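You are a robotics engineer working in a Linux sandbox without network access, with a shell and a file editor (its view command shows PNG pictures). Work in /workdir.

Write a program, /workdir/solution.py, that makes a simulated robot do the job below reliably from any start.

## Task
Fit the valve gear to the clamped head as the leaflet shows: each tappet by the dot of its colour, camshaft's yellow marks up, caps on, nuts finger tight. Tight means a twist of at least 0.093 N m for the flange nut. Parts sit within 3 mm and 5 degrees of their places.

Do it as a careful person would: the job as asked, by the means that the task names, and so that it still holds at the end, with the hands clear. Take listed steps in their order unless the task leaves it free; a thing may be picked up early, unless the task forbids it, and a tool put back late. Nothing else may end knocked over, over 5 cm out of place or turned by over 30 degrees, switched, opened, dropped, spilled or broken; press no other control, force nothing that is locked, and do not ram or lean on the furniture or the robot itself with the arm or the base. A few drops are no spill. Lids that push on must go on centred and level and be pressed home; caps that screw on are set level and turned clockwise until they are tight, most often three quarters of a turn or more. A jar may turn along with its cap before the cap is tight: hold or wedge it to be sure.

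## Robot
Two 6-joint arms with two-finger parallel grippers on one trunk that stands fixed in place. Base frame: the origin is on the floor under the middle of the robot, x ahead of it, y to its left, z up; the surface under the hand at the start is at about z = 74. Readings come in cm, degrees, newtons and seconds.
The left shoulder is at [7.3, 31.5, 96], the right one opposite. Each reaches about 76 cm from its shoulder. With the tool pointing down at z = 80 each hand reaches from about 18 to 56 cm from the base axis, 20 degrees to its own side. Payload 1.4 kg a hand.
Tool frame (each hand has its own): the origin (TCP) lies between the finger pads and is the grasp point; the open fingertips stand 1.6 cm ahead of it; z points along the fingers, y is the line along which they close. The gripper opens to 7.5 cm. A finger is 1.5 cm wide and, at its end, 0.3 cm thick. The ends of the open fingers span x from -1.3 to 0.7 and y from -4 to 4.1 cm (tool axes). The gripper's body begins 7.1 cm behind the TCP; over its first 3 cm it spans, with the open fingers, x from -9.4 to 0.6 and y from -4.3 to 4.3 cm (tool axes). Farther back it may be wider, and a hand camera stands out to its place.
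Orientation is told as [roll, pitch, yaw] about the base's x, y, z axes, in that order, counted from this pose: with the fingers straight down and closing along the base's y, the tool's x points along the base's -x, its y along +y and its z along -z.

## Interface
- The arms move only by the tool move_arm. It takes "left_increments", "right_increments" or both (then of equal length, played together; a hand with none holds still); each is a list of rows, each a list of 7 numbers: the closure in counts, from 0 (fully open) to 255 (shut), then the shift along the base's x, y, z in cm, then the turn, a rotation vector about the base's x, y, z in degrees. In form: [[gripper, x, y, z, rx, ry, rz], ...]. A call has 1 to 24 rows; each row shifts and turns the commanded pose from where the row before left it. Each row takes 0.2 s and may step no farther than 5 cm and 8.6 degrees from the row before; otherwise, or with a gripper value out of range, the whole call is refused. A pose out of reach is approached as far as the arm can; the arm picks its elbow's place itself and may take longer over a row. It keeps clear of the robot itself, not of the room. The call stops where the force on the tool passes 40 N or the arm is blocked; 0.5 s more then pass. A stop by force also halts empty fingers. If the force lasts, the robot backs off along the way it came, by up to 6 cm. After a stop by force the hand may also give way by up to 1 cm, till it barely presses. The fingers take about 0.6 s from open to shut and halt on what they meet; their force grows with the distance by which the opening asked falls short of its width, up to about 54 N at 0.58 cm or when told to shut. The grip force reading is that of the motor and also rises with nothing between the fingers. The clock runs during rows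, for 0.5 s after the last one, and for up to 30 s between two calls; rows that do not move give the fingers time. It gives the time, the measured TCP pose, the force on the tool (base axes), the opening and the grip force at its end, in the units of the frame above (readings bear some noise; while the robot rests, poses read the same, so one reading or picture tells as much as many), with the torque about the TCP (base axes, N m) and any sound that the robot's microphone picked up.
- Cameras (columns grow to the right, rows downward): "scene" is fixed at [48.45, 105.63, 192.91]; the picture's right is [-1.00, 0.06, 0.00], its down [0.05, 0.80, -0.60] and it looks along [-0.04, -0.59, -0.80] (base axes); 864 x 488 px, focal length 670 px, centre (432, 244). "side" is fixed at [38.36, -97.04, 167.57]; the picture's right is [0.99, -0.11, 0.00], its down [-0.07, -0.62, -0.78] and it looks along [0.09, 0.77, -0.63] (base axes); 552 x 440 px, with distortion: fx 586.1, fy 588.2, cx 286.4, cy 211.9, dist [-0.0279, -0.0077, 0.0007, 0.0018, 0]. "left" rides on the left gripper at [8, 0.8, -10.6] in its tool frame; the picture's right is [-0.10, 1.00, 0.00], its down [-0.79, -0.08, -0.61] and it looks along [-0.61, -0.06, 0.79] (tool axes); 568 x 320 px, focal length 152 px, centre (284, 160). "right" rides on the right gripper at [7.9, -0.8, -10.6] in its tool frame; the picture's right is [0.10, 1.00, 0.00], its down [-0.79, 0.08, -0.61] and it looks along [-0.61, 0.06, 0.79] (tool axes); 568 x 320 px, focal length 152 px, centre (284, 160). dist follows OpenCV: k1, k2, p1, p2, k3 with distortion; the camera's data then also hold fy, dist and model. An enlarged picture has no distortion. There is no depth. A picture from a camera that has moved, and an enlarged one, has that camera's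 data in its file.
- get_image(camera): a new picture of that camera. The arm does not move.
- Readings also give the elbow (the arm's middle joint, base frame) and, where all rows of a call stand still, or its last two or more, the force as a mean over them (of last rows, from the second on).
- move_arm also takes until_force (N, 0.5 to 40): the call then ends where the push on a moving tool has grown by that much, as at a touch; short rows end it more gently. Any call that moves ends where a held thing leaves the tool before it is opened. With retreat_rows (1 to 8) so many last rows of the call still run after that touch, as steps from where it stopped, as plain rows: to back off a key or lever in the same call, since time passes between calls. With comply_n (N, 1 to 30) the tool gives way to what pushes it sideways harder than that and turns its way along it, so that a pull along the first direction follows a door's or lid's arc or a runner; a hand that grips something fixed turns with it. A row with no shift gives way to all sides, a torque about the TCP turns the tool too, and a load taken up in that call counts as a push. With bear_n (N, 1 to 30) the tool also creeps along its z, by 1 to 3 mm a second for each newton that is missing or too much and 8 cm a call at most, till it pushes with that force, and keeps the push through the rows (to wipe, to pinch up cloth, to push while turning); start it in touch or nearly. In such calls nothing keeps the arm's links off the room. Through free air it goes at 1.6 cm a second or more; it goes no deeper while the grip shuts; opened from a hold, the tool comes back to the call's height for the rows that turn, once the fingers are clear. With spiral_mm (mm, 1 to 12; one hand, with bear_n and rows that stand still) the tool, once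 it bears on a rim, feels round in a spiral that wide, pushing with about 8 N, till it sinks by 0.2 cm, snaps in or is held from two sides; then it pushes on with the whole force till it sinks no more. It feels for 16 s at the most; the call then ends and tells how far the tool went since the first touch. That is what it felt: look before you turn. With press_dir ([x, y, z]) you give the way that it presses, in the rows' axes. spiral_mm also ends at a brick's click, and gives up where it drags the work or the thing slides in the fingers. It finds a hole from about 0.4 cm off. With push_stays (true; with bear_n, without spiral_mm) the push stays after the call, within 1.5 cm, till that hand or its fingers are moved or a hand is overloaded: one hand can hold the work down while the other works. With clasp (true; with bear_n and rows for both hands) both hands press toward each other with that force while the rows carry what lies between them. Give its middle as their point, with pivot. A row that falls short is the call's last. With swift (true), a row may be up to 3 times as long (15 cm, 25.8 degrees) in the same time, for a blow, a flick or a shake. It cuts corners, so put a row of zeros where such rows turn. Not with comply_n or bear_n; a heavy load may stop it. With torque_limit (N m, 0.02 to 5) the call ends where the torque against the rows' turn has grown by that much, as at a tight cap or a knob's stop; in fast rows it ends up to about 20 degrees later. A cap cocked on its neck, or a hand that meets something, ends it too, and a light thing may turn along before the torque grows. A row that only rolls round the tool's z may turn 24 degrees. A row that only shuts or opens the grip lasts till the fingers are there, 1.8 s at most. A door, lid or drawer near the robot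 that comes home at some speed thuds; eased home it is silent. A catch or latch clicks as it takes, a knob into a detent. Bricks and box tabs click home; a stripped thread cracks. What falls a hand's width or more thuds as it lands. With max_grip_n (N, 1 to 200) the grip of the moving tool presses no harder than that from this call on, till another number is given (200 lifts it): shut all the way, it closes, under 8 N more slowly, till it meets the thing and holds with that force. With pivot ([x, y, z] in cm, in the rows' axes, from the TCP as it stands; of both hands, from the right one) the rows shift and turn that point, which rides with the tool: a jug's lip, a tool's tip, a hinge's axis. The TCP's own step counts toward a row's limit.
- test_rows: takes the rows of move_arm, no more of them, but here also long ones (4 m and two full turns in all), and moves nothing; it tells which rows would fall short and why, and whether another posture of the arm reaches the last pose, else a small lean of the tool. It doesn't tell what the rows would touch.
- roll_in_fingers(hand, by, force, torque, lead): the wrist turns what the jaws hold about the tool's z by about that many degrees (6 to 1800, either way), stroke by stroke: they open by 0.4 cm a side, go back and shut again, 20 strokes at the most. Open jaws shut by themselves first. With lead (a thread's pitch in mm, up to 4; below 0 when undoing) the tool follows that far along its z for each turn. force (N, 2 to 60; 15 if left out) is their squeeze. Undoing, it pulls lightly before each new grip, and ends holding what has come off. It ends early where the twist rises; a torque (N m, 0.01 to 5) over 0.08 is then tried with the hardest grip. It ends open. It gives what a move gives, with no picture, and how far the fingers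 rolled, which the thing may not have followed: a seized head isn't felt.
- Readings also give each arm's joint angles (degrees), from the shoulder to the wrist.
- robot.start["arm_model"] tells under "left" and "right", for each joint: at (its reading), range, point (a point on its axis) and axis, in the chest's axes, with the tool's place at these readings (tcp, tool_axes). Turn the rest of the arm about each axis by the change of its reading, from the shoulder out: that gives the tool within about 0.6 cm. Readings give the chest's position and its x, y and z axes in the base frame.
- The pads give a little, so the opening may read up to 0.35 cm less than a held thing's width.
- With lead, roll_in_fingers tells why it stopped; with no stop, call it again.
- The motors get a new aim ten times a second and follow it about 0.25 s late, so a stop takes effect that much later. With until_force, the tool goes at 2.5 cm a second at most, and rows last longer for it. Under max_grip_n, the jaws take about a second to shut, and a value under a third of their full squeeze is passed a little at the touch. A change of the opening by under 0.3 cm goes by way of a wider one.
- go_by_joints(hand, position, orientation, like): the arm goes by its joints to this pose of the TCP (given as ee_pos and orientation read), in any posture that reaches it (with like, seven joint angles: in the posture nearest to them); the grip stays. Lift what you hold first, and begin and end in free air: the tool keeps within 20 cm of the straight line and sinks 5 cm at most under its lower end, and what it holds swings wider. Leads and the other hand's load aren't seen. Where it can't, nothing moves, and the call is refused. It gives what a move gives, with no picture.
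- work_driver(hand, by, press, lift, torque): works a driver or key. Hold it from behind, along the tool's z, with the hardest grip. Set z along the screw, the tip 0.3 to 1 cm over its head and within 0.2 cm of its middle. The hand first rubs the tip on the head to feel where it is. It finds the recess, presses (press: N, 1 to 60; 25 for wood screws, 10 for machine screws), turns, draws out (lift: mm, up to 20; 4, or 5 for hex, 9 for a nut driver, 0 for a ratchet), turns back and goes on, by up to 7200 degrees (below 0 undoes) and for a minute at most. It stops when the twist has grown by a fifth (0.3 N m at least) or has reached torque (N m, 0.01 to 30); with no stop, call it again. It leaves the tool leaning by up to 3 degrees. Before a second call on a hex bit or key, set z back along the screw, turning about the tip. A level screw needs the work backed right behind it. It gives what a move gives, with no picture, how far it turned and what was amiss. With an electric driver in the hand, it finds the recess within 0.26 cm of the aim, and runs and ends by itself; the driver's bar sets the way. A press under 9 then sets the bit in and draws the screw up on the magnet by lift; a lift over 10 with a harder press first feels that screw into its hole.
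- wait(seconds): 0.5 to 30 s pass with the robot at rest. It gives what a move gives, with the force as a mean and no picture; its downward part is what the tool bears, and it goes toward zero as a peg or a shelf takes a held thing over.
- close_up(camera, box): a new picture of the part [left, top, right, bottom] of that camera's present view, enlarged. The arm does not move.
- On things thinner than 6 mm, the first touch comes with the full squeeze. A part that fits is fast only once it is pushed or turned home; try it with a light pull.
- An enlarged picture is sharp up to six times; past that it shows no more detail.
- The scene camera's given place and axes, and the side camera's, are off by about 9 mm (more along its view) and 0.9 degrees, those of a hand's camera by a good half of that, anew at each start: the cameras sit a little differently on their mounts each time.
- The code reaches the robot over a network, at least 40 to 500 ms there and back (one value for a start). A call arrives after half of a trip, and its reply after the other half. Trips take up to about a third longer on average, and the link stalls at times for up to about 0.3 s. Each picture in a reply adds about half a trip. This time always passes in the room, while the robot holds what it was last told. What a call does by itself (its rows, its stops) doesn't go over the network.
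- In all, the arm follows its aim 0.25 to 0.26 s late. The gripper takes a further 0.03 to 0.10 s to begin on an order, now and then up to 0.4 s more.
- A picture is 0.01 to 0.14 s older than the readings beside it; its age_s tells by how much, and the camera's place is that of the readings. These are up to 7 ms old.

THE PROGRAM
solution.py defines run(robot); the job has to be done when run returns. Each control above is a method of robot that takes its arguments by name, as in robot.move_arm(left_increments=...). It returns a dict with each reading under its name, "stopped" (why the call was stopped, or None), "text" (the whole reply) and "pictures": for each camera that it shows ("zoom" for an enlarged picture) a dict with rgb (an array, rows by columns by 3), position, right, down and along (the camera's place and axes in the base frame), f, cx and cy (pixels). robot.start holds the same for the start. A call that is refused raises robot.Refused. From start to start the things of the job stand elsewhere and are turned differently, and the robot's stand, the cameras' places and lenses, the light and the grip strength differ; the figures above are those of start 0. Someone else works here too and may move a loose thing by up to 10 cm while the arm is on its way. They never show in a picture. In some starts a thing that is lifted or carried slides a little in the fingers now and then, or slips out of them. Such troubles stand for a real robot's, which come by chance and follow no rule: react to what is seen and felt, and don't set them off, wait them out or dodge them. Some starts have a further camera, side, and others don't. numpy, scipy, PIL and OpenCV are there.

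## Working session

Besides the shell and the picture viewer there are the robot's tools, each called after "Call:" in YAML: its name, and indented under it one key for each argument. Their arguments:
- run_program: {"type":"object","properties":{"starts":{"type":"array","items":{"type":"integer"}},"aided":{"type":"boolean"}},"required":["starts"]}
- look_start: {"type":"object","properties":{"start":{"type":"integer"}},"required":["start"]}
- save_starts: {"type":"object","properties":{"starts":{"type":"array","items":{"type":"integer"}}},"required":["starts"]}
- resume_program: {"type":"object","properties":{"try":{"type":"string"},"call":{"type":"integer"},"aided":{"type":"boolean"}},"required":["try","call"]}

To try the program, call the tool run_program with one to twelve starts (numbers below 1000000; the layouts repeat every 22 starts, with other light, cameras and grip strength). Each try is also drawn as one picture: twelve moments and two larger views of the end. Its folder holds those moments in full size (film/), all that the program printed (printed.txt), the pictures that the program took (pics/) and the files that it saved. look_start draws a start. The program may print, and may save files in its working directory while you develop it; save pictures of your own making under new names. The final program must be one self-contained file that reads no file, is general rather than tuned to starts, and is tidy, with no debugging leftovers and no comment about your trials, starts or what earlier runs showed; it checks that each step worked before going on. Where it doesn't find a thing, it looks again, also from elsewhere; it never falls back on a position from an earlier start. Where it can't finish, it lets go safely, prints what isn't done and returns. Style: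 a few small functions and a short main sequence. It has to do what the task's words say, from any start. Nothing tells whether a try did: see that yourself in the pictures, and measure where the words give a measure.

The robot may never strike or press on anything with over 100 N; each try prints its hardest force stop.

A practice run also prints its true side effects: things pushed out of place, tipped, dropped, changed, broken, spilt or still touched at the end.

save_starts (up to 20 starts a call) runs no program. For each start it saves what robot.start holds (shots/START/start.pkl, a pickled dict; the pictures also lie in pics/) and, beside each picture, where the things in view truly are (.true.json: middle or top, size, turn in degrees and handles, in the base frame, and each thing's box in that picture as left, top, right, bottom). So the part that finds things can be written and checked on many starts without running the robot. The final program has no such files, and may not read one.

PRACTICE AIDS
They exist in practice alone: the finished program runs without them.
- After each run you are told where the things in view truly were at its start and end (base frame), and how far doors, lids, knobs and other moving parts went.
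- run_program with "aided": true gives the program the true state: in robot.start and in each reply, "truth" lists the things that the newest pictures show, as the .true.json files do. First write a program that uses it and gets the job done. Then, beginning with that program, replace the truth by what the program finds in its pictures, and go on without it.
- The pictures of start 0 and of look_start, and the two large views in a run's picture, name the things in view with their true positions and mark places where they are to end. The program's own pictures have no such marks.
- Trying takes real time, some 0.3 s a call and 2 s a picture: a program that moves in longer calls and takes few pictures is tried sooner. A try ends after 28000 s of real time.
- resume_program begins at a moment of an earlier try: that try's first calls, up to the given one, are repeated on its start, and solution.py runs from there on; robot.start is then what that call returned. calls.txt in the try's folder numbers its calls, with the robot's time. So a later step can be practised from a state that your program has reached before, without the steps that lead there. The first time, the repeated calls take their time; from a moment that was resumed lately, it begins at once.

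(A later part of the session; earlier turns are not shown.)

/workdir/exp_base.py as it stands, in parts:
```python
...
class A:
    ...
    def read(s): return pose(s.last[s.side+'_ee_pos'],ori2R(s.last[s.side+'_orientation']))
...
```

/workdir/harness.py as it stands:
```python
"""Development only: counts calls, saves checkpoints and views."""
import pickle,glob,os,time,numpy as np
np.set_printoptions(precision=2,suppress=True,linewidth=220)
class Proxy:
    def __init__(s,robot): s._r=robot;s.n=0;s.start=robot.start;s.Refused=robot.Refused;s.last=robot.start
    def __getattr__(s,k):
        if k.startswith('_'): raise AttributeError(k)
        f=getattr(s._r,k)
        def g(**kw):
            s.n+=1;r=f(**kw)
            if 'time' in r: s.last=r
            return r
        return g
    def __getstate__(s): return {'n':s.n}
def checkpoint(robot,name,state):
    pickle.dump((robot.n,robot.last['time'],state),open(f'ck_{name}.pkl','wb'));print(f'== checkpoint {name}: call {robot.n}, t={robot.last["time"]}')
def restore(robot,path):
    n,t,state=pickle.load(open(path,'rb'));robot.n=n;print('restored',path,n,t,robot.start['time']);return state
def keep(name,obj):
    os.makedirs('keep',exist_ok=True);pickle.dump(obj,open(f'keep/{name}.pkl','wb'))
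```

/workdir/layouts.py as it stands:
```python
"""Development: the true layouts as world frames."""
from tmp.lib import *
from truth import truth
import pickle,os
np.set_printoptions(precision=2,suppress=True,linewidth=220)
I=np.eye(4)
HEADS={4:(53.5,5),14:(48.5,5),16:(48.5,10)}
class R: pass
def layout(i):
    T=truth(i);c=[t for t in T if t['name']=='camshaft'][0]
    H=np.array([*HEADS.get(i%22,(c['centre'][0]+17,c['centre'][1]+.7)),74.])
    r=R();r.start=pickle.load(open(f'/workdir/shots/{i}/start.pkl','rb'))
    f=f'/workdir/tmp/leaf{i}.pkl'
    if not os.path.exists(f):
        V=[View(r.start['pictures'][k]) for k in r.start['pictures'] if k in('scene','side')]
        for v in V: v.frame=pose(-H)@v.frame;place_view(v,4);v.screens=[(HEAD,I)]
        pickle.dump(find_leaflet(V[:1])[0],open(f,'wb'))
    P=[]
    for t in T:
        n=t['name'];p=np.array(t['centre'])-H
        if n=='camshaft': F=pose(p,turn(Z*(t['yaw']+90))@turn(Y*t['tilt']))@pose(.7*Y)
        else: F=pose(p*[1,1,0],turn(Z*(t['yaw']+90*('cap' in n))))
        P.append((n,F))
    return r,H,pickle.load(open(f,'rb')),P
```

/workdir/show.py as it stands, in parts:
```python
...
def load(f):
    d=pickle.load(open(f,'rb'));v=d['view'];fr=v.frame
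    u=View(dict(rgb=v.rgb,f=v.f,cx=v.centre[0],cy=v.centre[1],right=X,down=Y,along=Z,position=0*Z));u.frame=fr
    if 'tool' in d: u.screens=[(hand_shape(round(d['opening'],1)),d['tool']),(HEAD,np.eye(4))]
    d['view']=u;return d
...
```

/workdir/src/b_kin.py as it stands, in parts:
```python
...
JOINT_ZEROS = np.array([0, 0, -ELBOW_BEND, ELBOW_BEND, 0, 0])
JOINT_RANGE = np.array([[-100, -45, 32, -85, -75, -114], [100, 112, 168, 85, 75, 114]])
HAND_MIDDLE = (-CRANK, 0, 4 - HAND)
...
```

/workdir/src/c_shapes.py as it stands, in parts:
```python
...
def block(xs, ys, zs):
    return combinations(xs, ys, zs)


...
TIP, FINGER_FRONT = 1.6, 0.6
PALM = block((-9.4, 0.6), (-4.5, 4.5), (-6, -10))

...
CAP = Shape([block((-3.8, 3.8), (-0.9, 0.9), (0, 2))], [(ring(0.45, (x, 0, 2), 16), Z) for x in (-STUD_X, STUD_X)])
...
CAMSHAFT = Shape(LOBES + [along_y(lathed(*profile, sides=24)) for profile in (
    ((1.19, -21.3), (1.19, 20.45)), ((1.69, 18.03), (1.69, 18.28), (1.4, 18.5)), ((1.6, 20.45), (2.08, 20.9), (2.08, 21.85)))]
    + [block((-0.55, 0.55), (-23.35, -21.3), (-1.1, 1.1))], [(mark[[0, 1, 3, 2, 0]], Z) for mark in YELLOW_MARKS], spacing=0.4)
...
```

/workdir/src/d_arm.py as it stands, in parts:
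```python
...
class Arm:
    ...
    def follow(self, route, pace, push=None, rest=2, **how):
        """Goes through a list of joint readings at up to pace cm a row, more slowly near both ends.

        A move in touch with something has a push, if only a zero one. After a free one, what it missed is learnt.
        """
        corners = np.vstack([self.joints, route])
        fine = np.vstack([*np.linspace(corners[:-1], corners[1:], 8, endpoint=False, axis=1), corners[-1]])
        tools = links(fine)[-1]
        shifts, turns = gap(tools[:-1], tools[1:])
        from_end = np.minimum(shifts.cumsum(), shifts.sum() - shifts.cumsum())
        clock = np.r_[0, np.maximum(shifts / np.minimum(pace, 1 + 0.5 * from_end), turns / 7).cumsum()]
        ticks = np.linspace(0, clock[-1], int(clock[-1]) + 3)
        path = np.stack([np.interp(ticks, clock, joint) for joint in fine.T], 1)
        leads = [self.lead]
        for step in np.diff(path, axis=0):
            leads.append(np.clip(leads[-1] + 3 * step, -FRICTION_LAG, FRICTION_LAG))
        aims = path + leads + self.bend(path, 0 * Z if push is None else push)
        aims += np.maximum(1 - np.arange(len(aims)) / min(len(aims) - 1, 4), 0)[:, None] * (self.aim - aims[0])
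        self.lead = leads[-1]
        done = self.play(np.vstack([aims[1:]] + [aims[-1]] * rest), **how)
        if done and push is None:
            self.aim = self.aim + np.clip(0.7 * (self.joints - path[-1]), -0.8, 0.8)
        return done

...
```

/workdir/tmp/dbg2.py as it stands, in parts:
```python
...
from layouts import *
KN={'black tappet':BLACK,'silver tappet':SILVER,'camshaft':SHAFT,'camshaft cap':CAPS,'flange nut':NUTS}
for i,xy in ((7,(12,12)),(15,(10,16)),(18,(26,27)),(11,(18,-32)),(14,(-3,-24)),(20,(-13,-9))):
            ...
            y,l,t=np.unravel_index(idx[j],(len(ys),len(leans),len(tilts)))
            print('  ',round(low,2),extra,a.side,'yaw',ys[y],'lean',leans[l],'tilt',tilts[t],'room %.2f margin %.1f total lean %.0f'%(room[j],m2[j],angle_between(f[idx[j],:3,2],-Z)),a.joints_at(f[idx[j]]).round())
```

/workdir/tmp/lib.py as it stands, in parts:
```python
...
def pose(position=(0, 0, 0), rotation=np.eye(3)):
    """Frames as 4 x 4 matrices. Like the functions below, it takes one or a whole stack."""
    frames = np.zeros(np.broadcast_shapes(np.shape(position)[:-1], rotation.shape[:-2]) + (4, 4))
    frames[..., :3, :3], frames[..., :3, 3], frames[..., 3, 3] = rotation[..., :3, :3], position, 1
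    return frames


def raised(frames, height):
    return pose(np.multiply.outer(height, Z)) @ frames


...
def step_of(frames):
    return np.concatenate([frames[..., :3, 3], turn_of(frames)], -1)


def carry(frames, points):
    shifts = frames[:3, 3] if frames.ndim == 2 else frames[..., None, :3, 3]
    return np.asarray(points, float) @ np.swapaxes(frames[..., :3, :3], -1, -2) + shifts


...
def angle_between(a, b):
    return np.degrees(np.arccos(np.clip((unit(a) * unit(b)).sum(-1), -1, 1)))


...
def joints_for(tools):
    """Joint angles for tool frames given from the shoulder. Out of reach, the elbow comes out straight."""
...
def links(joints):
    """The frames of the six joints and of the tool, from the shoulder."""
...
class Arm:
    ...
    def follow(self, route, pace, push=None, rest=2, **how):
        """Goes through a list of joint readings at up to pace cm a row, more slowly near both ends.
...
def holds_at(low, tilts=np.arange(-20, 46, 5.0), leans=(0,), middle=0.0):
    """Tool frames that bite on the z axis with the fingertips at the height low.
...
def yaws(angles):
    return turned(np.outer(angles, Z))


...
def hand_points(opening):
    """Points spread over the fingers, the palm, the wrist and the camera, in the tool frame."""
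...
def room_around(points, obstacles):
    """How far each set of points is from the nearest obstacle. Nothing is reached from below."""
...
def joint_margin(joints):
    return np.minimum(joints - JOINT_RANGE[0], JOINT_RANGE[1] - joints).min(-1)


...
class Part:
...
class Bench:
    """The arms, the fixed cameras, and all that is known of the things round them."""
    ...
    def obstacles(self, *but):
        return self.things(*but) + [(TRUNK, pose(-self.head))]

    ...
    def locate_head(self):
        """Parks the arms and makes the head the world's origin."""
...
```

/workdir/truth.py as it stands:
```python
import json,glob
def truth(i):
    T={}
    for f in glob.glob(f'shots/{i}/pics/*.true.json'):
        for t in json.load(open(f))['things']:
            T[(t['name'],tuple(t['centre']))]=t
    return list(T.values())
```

```bash
cd /workdir && python3 - <<'E'
import pickle
s=pickle.load(open('shots/0/start.pkl','rb'))
print(s['arm_model']['left'])
E
cat > tmp/dbg3.py <<'E'
import sys;sys.path.insert(0,'/workdir')
from layouts import *
from scipy.optimize import minimize
KN={'black tappet':BLACK,'silver tappet':SILVER,'camshaft':SHAFT,'camshaft cap':CAPS,'flange nut':NUTS}
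for i,xy in ((7,(12,12)),(15,(10,16))):
    r,H,L,P=layout(i);b=Bench(r);b.head=H;b.leaflet=L
    for a in b.arms: a.stand=pose(-H)@a.stand
    b.parts=[Part(KN[n],F) for n,F in P]
    p=min(b.parts,key=lambda p:norm(p.frame[:2,3]-xy));k=p.kind
    b.parts=[q for q in b.parts if KINDS.index(q.kind)>KINDS.index(k) or q is p or q.kind is SILVER]
    print(i,[q.frame[:2,3].round(1) for q in b.parts if q.kind is SILVER])
    a=b.arms[0];rng=np.random.default_rng(0)
    for op,z in ((4.1,2.2),(0,2.2),(0,2.7),(7.4,2.2)):
        N=40000
        q=np.c_[rng.uniform(-15,10,N),rng.uniform(60,100,N),rng.uniform(32,60,N),rng.uniform(-10,70,N),rng.uniform(-75,75,N),rng.uniform(-114,114,N)]
        R=links(q)[-1];T=pose(p.frame[:3,3]+z*Z,R)@pose(-1.5*Z-(op>7)*3.7*Y*rng.choice([-1,1],N)[:,None])
        m=joint_margin(joints_for(inv(a.stand)@T));T=T[(m>0)&(T[:,2,2]<-.4)];
        hp=hand_points(op)
        room=np.concatenate([room_around(carry(T[s],hp),b.obstacles(p)) for s in np.array_split(np.arange(len(T)),len(T)//200+1)])
        for j in np.argsort(-room)[:3]:
            each=room_around(carry(T[j],hp)[:,None],b.obstacles(p));w=np.argsort(each)[:3]
            print(op,z,'room %.2f'%room[j],joints_for(inv(a.stand)@T[j]).round(),'closing lean %.0f total %.0f'%(90-angle_between(T[j,:3,1],Z),angle_between(T[j,:3,2],-Z)),[(hp[x].round(1).tolist(),carry(T[j],hp[x]).round(1).tolist()) for x in w[:2]])
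E
python3 tmp/dbg3.py
```

```text
{'at': [-49.41, 3.38, 0.0, 92.12, 83.8, 90.47, -49.42], 'range': [[-148.0, 173.0], [-88.0, 118.0], [0.0, 0.0], [2.0, 175.0], [-88.0, 88.0], [2.0, 178.0], [-118.0, 118.0]], 'point': [[6.0, 30.0, -4.09], [7.3, 31.52, 0.0], [7.3, 31.52, 0.0], [8.32, 32.7, 26.35], [24.56, 51.66, 29.98], [27.19, 54.73, 22.62], [24.62, 51.78, 19.05]], 'axis': [[0.0, 0.0, -1.0], [-0.7594, 0.6507, 0.0], [0.0, 0.0, 0.0], [-0.7594, 0.6507, 0.0], [-0.7594, 0.6507, 0.0], [0.6506, 0.7593, 0.0121], [-0.0016, -0.0145, 0.9999]], 'slides': [False, False, False, False, False, False, False], 'tcp': [20.24, 51.97, 5.94], 'tool_axes': [[-1.0, 0.0002, -0.0016], [0.0001, 0.9999, 0.0145], [0.0016, 0.0145, -0.9999]]}
7 [array([-21.3,  32.4]), array([-19.4,  39.7]), array([-0.4, 44.6]), array([10.7, 24.8])]
4.1 2.2 room -0.13 [-11.  75.  33.  44.  -1. -14.] closing lean -7 total 28 [([10.5, 2.3, -10.7], [-3.0, 14.6, 8.0]), ([10.5, 0.0, -10.7], [-3.0, 12.4, 8.3])]
4.1 2.2 room -0.14 [  0.  81.  34.  37. -38. -36.] closing lean -46 total 47 [([0.6, 4.8, -4.6], [7.8, 18.4, 2.9]), ([8.9, 2.3, -13.9], [-2.4, 18.7, 10.4])]
4.1 2.2 room -0.22 [ -7.  76.  32.  44. -12. -28.] closing lean -22 total 29 [([0.6, 4.5, -6.0], [7.2, 17.6, 6.9]), ([0.6, 4.8, -4.6], [7.7, 17.5, 5.5])]
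0 2.2 room -0.15 [ -9.  72.  40.  39.  -5. -25.] closing lean -16 total 29 [([0.6, 4.5, -6.0], [7.2, 17.2, 7.3]), ([10.5, 2.3, -10.7], [-3.2, 13.1, 8.0])]
0 2.2 room -0.20 [ -9.  73.  38.  51.   3. -98.] closing lean -18 total 18 [([0.6, 4.5, -6.0], [5.3, 11.2, 7.9]), ([-1.4, 4.5, -6.0], [5.3, 13.2, 7.9])]
0 2.2 room -0.20 [-12.  75.  34.  43.   1. -14.] closing lean -5 total 28 [([10.5, 2.3, -10.7], [-3.1, 14.4, 7.9]), ([10.5, 0.0, -10.7], [-3.1, 12.1, 8.1])]
0 2.7 room 0.25 [ -9.  73.  38.  41.  -8. -20.] closing lean -16 total 30 [([10.5, 2.3, -10.7], [-3.1, 14.5, 8.3]), ([0.6, 4.5, -6.0], [7.6, 17.6, 7.7])]
0 2.7 room 0.24 [ -8.  73.  37.  41.  -9. -19.] closing lean -17 total 30 [([10.5, 2.3, -10.7], [-3.1, 14.8, 8.3]), ([0.6, 4.5, -6.0], [7.7, 17.7, 7.7])]
0 2.7 room 0.12 [ -9.  74.  35.  43.  -8. -13.] closing lean -13 total 29 [([10.5, 2.3, -10.7], [-2.8, 15.9, 8.2]), ([10.5, 0.0, -10.7], [-2.9, 13.6, 8.7])]
7.4 2.2 room 0.52 [-11.  74.  34.  41. -10. -22.] closing lean -19 total 32 [([10.5, 2.3, -10.7], [-2.9, 11.6, 8.6]), ([0.6, 6.5, -4.6], [8.4, 15.9, 6.2])]
7.4 2.2 room 0.39 [ -4.  75.  39.  33. -36. -26.] closing lean -43 total 47 [([0.6, 4.5, -6.0], [8.3, 16.8, 6.6]), ([10.5, 2.3, -10.7], [-2.6, 15.1, 8.6])]
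7.4 2.2 room 0.38 [ -8.  72.  41.  34. -21. -24.] closing lean -30 total 38 [([0.6, 4.5, -6.0], [8.0, 15.5, 7.5]), ([10.5, 2.3, -10.7], [-2.9, 13.1, 8.6])]
15 [array([-11.1,  26.6]), array([-18.5,  36.7]), array([ 0.4, 45.4]), array([10.3, 24.5])]
4.1 2.2 room -0.04 [  5.  81.  34.  41. -47. -18.] closing lean -50 total 52 [([10.5, -2.3, -10.7], [-3.8, 20.1, 9.7]), ([0.6, -2.0, -3.8], [7.9, 18.4, 7.0])]
4.1 2.2 room -0.07 [  1.  77.  34.  46. -30. -10.] closing lean -31 total 37 [([0.6, 0.0, -6.0], [7.0, 19.7, 8.0]), ([8.9, -2.3, -10.7], [-2.5, 18.6, 10.5])]
4.1 2.2 room -0.14 [  5.  78.  41.  35. -47. -20.] closing lean -50 total 52 [([8.9, -2.3, -10.7], [-2.4, 20.3, 9.9]), ([0.6, -2.0, -3.8], [7.8, 18.3, 6.9])]
0 2.2 room -0.08 [  5.  81.  34.  42. -45. -25.] closing lean -49 total 49 [([10.5, 0.0, -10.7], [-3.7, 20.3, 9.3]), ([0.6, 0.0, -6.0], [7.0, 20.9, 7.1])]
0 2.2 room -0.11 [  6.  78.  42.  35. -46. -28.] closing lean -51 total 51 [([0.6, 2.0, -3.8], [7.2, 20.7, 3.9]), ([10.5, -2.3, -10.7], [-3.4, 18.8, 10.9])]
0 2.2 room -0.12 [  7.  82.  37.  35. -53. -25.] closing lean -57 total 57 [([10.5, -2.3, -10.7], [-3.6, 20.3, 9.9]), ([0.6, -2.2, -6.0], [7.2, 20.4, 8.1])]
0 2.7 room 0.03 [  6.  80.  39.  35. -52. -19.] closing lean -55 total 57 [([0.6, -1.6, -3.1], [7.9, 18.5, 6.4]), ([0.6, -2.0, -3.8], [7.7, 18.8, 7.1])]
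0 2.7 room 0.01 [  7.  83.  36.  34. -58. -21.] closing lean -60 total 62 [([0.6, -2.2, -6.0], [7.0, 20.9, 8.1]), ([0.6, -1.6, -3.1], [8.0, 18.8, 6.2])]
0 2.7 room -0.02 [  7.  79.  43.  30. -54. -25.] closing lean -57 total 58 [([0.6, 0.0, -4.6], [7.3, 20.6, 5.8]), ([0.6, 0.0, -4.6], [7.3, 20.6, 5.8])]
7.4 2.2 room 0.30 [  5.  80.  37.  38. -61.  -8.] closing lean -57 total 64 [([0.6, 0.0, -6.0], [6.6, 20.5, 8.4]), ([-9.4, 6.5, -4.6], [17.6, 24.2, 5.6])]
7.4 2.2 room 0.25 [  5.  79.  38.  35. -58. -18.] closing lean -60 total 63 [([0.6, 3.7, -4.6], [7.5, 21.0, 4.9]), ([0.6, 0.0, -6.0], [6.9, 20.3, 8.7])]
7.4 2.2 room 0.20 [  6.  82.  34.  37. -61. -19.] closing lean -62 total 64 [([-2.3, 6.5, -4.6], [10.5, 23.1, 2.8]), ([-9.4, 3.7, -4.6], [17.1, 23.7, 6.6])]
```

Call:
look_start:
  start: 7

```text
time: 0.0
left_ee_pos: [27.55, 18.8, 101.91]
left_orientation: [-0.3, 0.1, 0.0]
left_force: [0.2, -0.1, 0.7]
left_wrist_torque: [-0.01, 0.01, 0.05]
left_opening: 7.5
left_grasp_force: 0.1
left_joint angles: [23.1, 2.8, 0.0, 92.9, 84.3, 89.7, 23.1]
left_elbow: [9.01, 28.71, 122.39]
right_ee_pos: [27.91, -43.63, 101.65]
right_orientation: [-0.9, 0.1, -0.1]
right_force: [0.1, -0.6, 0.2]
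right_wrist_torque: [-0.02, -0.02, 0.0]
right_opening: 7.5
right_grasp_force: 0.0
right_joint angles: [-27.0, 5.5, 0.0, 90.5, 83.7, 90.8, -26.8]
right_elbow: [9.99, -31.99, 122.31]
chest position: [0.01, 0.01, 96.01]
chest axes: [[1.0, 0.0, 0.0], [0.0, 1.0, 0.0], [0.0, 0.0, 1.0]]
pictures: runs/028_start7/pics/000_scene.png, runs/028_start7/pics/000_right.png, runs/028_start7/pics/000_left.png, runs/028_start7/pics/000_side.png
```

View /workdir/runs/028_start7/pics/000_scene.png

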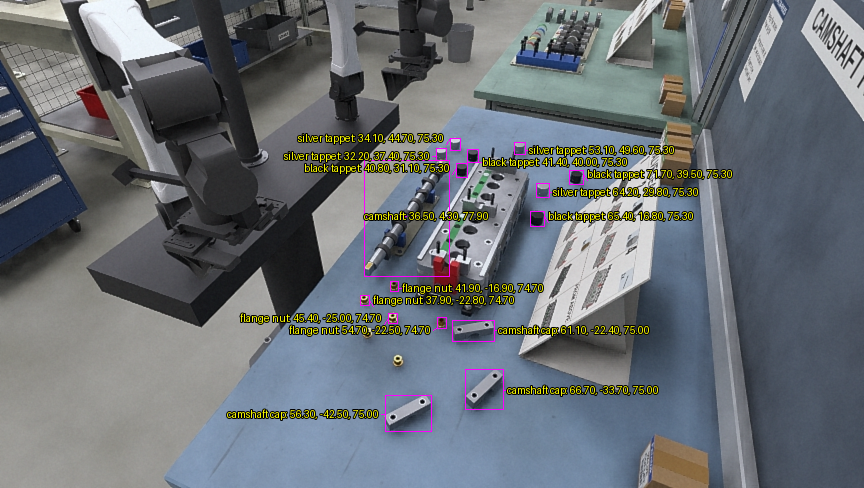

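View /workdir/runs/020_start1/film.png

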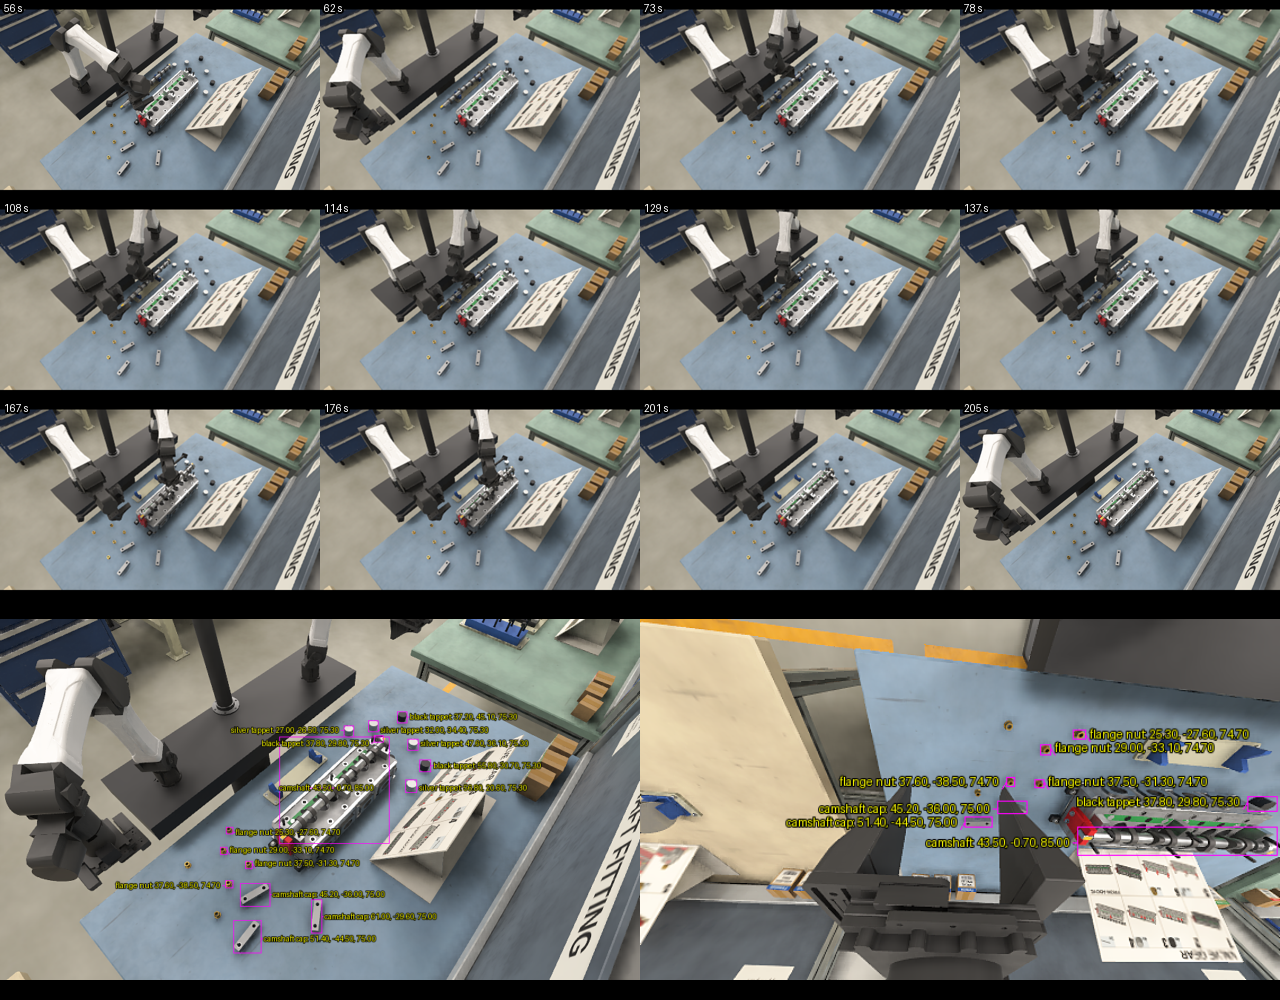

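```bash
cd /workdir && cat > solution.py <<'E'
import sys; sys.path.insert(0,'/workdir')
from tmp.lib import *
from harness import *
def said(r): return [l for l in r['text'].split('\n') if ':' not in l[:22] and 'joints allow' not in l or 'sound' in l]
def run(robot):
    robot=Proxy(robot);b=Bench(robot);b.locate_head();a=b.arms[0]
    for q in ([20,55,40,40,0,0],[20,60,32,44,0,0],[20,62,27,47,0,0],[20,64,23,49,0,0],[20,65.5,20,50,0,0],[20,67,17,52,0,0],[20,62,27,47,0,0],[20,45,60,40,60,0],[20,45,60,40,75,0],[20,45,60,40,83,0],[20,45,60,40,0,116],[20,10,70,86,0,0],[20,-10,172,-20,0,0]):
        q=np.array(q,float);t=robot.last['time'];a.follow([q],4,rest=3);print(q,a.joints-q,np.array(robot.last['left_joint angles']),round(robot.last['time']-t,1),a.stopped,said(robot.last))
        a.follow([q],1);print('    again',a.joints-q,(links(a.joints)[-1]-links(q)[-1])[:3,3],a.aim-q)
E
```

```text
(no output)
```

Call:
run_program:
  starts: [7]

```text
start 7: the program ran to its end; ended at 61 s after 29 calls; force stops 0; side effects: none; picture: runs/029_start7/film.png
truly, at the start (base frame, cm): camshaft middle [36.5, 4.3, 77.9], turned -90.0 degrees; silver tappet middle [32.2, 37.4, 75.3], turned -98.0 degrees; black tappet middle [40.8, 31.1, 75.3], turned -87.0 degrees; black tappet middle [65.4, 16.8, 75.3], turned 53.0 degrees; silver tappet middle [34.1, 44.7, 75.3], turned -89.0 degrees; silver tappet middle [53.1, 49.6, 75.3], turned -121.0 degrees; black tappet middle [41.4, 40.0, 75.3], turned -121.0 degrees; black tappet middle [71.7, 39.5, 75.3], turned -157.0 degrees; silver tappet middle [64.2, 29.8, 75.3], turned -13.0 degrees; camshaft cap middle [61.1, -22.4, 75.0], turned -56.0 degrees; camshaft cap middle [66.7, -33.7, 75.0], turned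 -24.0 degrees; camshaft cap middle [56.3, -42.5, 75.0], turned 142.0 degrees; flange nut middle [41.9, -16.9, 74.7], turned 18.0 degrees; flange nut middle [37.9, -22.8, 74.7], turned -90.0 degrees; flange nut middle [45.4, -25.0, 74.7], turned -132.0 degrees; flange nut middle [54.7, -22.5, 74.7], turned -58.0 degrees
truly, at the end (base frame, cm): camshaft middle [36.5, 4.3, 77.9], turned -90.0 degrees; silver tappet middle [32.2, 37.4, 75.3], turned -98.0 degrees; black tappet middle [40.8, 31.1, 75.3], turned -87.0 degrees; black tappet middle [65.4, 16.8, 75.3], turned 53.0 degrees; silver tappet middle [34.1, 44.7, 75.3], turned -89.0 degrees; silver tappet middle [53.1, 49.6, 75.3], turned -121.0 degrees; black tappet middle [41.4, 40.0, 75.3], turned -121.0 degrees; black tappet middle [71.7, 39.5, 75.3], turned -157.0 degrees; silver tappet middle [64.2, 29.8, 75.3], turned -13.0 degrees; camshaft cap middle [61.1, -22.4, 75.0], turned -56.0 degrees; camshaft cap middle [66.7, -33.7, 75.0], turned -24.0 degrees; camshaft cap middle [56.3, -42.5, 75.0], turned 142.0 degrees; flange nut middle [41.9, -16.9, 74.7], turned 18.0 degrees; flange nut middle [37.9, -22.8, 74.7], turned -90.0 degrees; flange nut middle [45.4, -25.0, 74.7], turned -132.0 degrees; flange nut middle [54.7, -22.5, 74.7], turned -58.0 degrees
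.13 -0.07] [0.11 0.12 0.34] [ 0.22  0.18 -0.65  0.4  -0.29 -0.25]
[20. 64. 23. 49.  0.  0.] [-0.09  0.24 -1.08  0.25  0.12  0.08] [-19.9  64.4   0.   21.6  49.5  90.2  -0.1] 1.6 None []
    again [ 0.03 -0.89  1.48 -0.99  0.18  0.02] [0.   0.09 0.21] [ 0.15 -0.9   0.95 -0.86 -0.05 -0.18]
[20.  65.5 20.  50.   0.   0. ] [ 0.03 -1.04  2.21 -1.07 -0.08 -0.12] [-20.   64.3   0.   22.6  48.7  89.9   0.1] 1.6 None []
    again [-0.03 -0.12  2.23 -0.72 -0.11 -0.09] [-0.21 -0.15 -1.17] [-0.08  0.2   0.65 -0.33 -0.04  0.1 ]
[20. 67. 17. 52.  0.  0.] [-0.01 -0.71  2.1  -0.69  0.14  0.06] [-20.   66.5   0.   18.7  51.5  90.1  -0.1] 1.5 None []
    again [-0.06 -0.54  2.61 -0.77  0.18  0.03] [-0.25 -0.11 -0.93] [ 0.01 -0.1   0.65 -0.37 -0.08  0.02]
[20. 62. 27. 47.  0.  0.] [ 0.09  0.6   0.27  0.63 -0.2  -0.  ] [-20.1  62.7   0.   27.   47.8  89.8   0. ] 1.6 None []
    again [-0.07  0.49 -1.76  0.97 -0.22  0.02] [ 0.11 -0.11  0.41] [-0.19  0.06 -0.95  0.51  0.05 -0.05]
[20. 45. 60. 40. 60.  0.] [ 0.03 -0.31  0.82 -1.17 -0.29  0.53] [-20.   44.7   0.   60.8  38.9 149.8  -0.4] 3.6 None []
    again [-0.03 -0.21  0.41 -0.45  0.1   0.29] [-0.02 -0.01  0.04] [-0.02  0.13  0.14 -0.14  0.27 -0.  ]
[20. 45. 60. 40. 75.  0.] [ 0.02  0.23 -0.64  0.46  0.15 -0.25] [-20.   45.2   0.   59.5  40.4 165.2   0.2] 2.0 None []
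    again [-0.01  0.25 -0.91  1.51  0.16 -0.37] [-0.09 -0.04  0.17] [ 0.01 -0.1  -0.48  0.63 -0.09 -0.06]
[20. 45. 60. 40. 83.  0.] [ 0.01 -0.41  0.75 -0.9   0.03  0.77] [-20.   44.7   0.   60.6  39.4 173.1  -0.6] 1.8 None []
    again [-0.02 -0.13  0.39 -0.81  0.05  0.55] [ 0.03  0.   -0.01] [ 0.    0.19  0.13 -0.4   0.13  0.18]
[ 20.  45.  60.  40.   0. 116.] [-0.09  0.56 -0.35  0.3   0.55 -0.36] [ -19.9   45.5    0.    59.7   40.3   90.5 -115.6] 6.4 None []
    again [ 0.09  0.3  -0.3   0.17 -0.28  0.03] [ 0.04  0.03 -0.16] [ 0.21 -0.07 -0.06 -0.05 -0.4   0.22]
[20. 10. 70. 86.  0.  0.] [-0.52  0.64 -1.7   1.25  0.78  0.07] [-19.5  10.7   0.   68.2  87.3  90.8  -0.1] 5.1 None []
    again [-0.24  0.09 -0.84  0.46  0.41 -0.43] [ 0.04 -0.03  0.31] [-0.02 -0.22 -0.44  0.15  0.09 -0.5 ]
[ 20. -10. 172. -20.   0.   0.] [  0.28   2.24 -14.95  15.82  -0.56   0.23] [-20.3  -7.8   0.  157.1  -4.3  89.4  -0.2] 2.4 None ["left hand out of reach, approached as far as the arm can: row 9 (row 9: the arm would meet the robot's body; short by 0.5 cm and 0.0 degrees)"]
    again [ -0.06   1.87 -14.53  15.26   0.04  -0.05] [3.99 1.43 3.08] [-0.19  0.52 -0.65  0.63  0.22 -0.23]
```

```bash
cd /workdir && python3 - <<'E'
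import re
p='src/b_kin.py';s=open(p).read()
s=s.replace("[[-100, -45, 32, -85, -75, -114], [100, 112, 168, 85, 75, 114]]","[[-100, -45, 23, -85, -82, -115], [100, 112, 160, 85, 82, 115]]")
open(p,'w').write(s)
p='src/d_arm.py';s=open(p).read()
s=s.replace("self.aim = self.aim + np.clip(0.7 * (self.joints - path[-1]), -0.8, 0.8)","self.aim = self.aim + 0.7 * (self.joints - path[-1])")
open(p,'w').write(s)
p='src/c_shapes.py';s=open(p).read()
s=s.replace("PALM = block((-9.4, 0.6), (-4.5, 4.5), (-6, -10))","PALM = block((-9.4, 0.6), (-4.5, 4.5), (-6, -10))")
open(p,'w').write(s)
E
python3 -c "import dev;dev.load()"; cat > tmp/dbg4.py <<'E'
import sys;sys.path.insert(0,'/workdir')
from layouts import *
r,H,L,P=layout(10);b=Bench(r);b.head=H;b.leaflet=L;print(step_of(L))
for a in b.arms: a.stand=pose(-H)@a.stand
for y in (2.6,-2.6):
  for a in b.arms:
    for lean in (0,-7,7,-14,14):
        tilts=np.arange(-20,56,2.5);ys=np.arange(0,360,5.)
        T=(pose([0,y,7.0])@yaws(ys))[:,None]@holds_at(1.4,tilts,[lean],1.9);f=T.reshape(-1,4,4)
        m=np.minimum(joint_margin(joints_for(inv(a.stand)@f)),joint_margin(joints_for(inv(a.stand)@raised(f,3.1))));idx=np.flatnonzero(m>-3)
        if not len(idx): continue
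        room=np.concatenate([room_around(carry(f[s],hand_points(3.7)),b.obstacles()) for s in np.array_split(idx,len(idx)//200+1)])
        j=np.argmax(np.minimum(room,m[idx]/10));yy,t=np.unravel_index(idx[j],(len(ys),len(tilts)));hp=hand_points(3.7)
        each=room_around(carry(f[idx[j]],hp)[:,None],b.obstacles());w=np.argsort(each)[:1]
        print(y,a.side,'lean',lean,'yaw',ys[yy],'tilt',tilts[t],'room %.2f margin %.1f'%(room[j],m[idx[j]]),joints_for(inv(a.stand)@f[idx[j]]).round(),[(hp[x].round(1).tolist(),carry(f[idx[j]],hp[x]).round(1).tolist()) for x in w])
for x,y in ((2.7,0),(-2.7,0),(2.7,19.5)):
  for a in b.arms:
    tilts=np.arange(-20,56,5);ys=np.arange(-180,180,10.)
    T=(pose([x,y,13])@yaws(ys))[:,None]@holds_at(.55,tilts)
    ok=joint_margin(joints_for(inv(a.stand)@raised(T,2.9)))>0
    room=room_around(carry(T,hand_points(2.8)),b.obstacles()+[(CAMSHAFT,pose(BEARING*Z)),(CAP,pose([0,y,BEARING]))])
    print(x,y,a.side)
    for t in range(len(tilts)):
        if ok[:,t].any(): print('  %3d'%tilts[t],''.join('#' if o and q>.1 else 'r' if o else '.' for o,q in zip(ok[:,t],room[:,t])))
E
python3 tmp/dbg4.py
```

```text
[16.83 -8.07  0.    0.    0.    6.52]
2.6 left lean 0 yaw 280.0 tilt 42.5 room 0.30 margin 9.5 [-20.  66.  40.  49. -36.  52.] [([0.6, 2.1, 1.6], [2.1, 3.1, 8.4])]
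2.6 left lean -7 yaw 285.0 tilt 47.5 room 0.04 margin 13.5 [-18.  66.  43.  45. -41.  43.] [([0.6, 2.1, 1.6], [2.0, 3.2, 8.1])]
2.6 left lean 7 yaw 270.0 tilt 37.5 room 0.04 margin 1.3 [-22.  67.  36.  55. -32.  64.] [([0.6, -2.1, 1.6], [-2.1, 2.8, 8.1])]
2.6 left lean -14 yaw 40.0 tilt 35.0 room -0.20 margin 21.1 [-32.  60.  50.  46.  29. -70.] [([0.6, 2.1, 1.6], [-1.4, 4.0, 7.9])]
2.6 left lean 14 yaw 255.0 tilt 37.5 room -0.20 margin -0.5 [-21.  68.  35.  59. -36.  83.] [([0.6, -2.1, 1.6], [-1.8, 3.3, 7.9])]
2.6 right lean 0 yaw 45.0 tilt 35.0 room -0.18 margin 7.8 [ 30.  66.  40.  41.   8. -12.] [([0.6, -1.8, 0.6], [0.7, 0.7, 9.2])]
2.6 right lean -7 yaw 50.0 tilt 45.0 room -0.06 margin 42.9 [ 31.  53.  69.  13.   9. -19.] [([0.6, -1.8, 0.6], [0.9, 0.8, 9.3])]
2.6 right lean 7 yaw 45.0 tilt 37.5 room -0.36 margin 12.6 [ 28.  65.  43.  38.  16. -10.] [([0.6, -1.8, 0.0], [0.5, 0.4, 9.4])]
2.6 right lean -14 yaw 40.0 tilt 35.0 room -0.20 margin 19.4 [ 35.  62.  48.  33.  -9. -12.] [([0.6, 2.1, 1.6], [-1.4, 4.0, 7.9])]
2.6 right lean 14 yaw 50.0 tilt 47.5 room -0.50 margin 34.1 [25. 58. 60. 19. 28. -8.] [([-1.2, -2.5, -0.6], [2.0, 0.3, 10.5])]
-2.6 left lean 0 yaw 315.0 tilt 35.0 room -0.18 margin 7.8 [-30.  66.  40.  41.  -8.  12.] [([0.6, 1.8, 0.6], [0.7, -0.7, 9.2])]
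-2.6 left lean -7 yaw 315.0 tilt 37.5 room -0.36 margin 12.6 [-28.  65.  43.  38. -16.  10.] [([0.6, 1.8, 0.0], [0.5, -0.4, 9.4])]
-2.6 left lean 7 yaw 310.0 tilt 45.0 room -0.06 margin 42.9 [-31.  53.  69.  13.  -9.  19.] [([0.6, 1.8, 0.6], [0.9, -0.8, 9.3])]
-2.6 left lean -14 yaw 310.0 tilt 47.5 room -0.50 margin 34.1 [-25.  58.  60.  19. -28.   8.] [([-1.2, 2.5, -0.6], [2.0, -0.3, 10.5])]
-2.6 left lean 14 yaw 280.0 tilt 30.0 room -0.20 margin 2.4 [-31.  67.  36.  47. -14.  49.] [([0.6, -2.1, 1.6], [-2.0, -2.6, 7.9])]
-2.6 right lean 0 yaw 80.0 tilt 42.5 room 0.30 margin 9.5 [ 20.  66.  40.  49.  36. -52.] [([0.6, 2.1, 1.6], [-2.1, -2.3, 8.4])]
-2.6 right lean -7 yaw 80.0 tilt 40.0 room 0.04 margin 26.4 [ 22.  58.  54.  38.  30. -53.] [([0.6, 2.1, 1.6], [-2.1, -2.4, 8.1])]
-2.6 right lean 7 yaw 70.0 tilt 47.5 room 0.04 margin 25.1 [ 19.  61.  53.  36.  39. -37.] [([0.6, -2.1, 1.6], [1.9, -3.3, 8.1])]
-2.6 right lean -14 yaw 60.0 tilt 55.0 room -0.20 margin 59.7 [ 23.  44.  93. -10.  22. -33.] [([0.6, 2.1, 1.6], [-1.6, -1.5, 7.9])]
-2.6 right lean 14 yaw 40.0 tilt 52.5 room -0.20 margin 58.3 [21. 47. 85. -2. 24. -1.] [([0.6, -2.1, 1.6], [1.3, -4.1, 7.9])]
2.7 0 left
   40 ..............###...................
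   45 ............#######.................
   50 ...........#########................
   55 ...........r#########...............
2.7 0 right
   40 ....................###.............
   45 ..................#######...........
   50 .................#########..........
   55 ................#########r..........
-2.7 0 left
   30 ..............###...................
   35 ...........########.................
   40 ..........##########................
   45 ..........###########...............
   50 .........############...............
   55 .........r############..............
-2.7 0 right
   30 ....................###.............
   35 ..................########..........
   40 .................##########.........
   45 ................###########.........
   50 ................############........
   55 ...............############r........
2.7 19.5 left
   30 .............########...............
   35 ............###########.............
   40 ............###########.............
   45 ...........#############............
   50 ...........#############............
   55 ...........#############............
2.7 19.5 right
```

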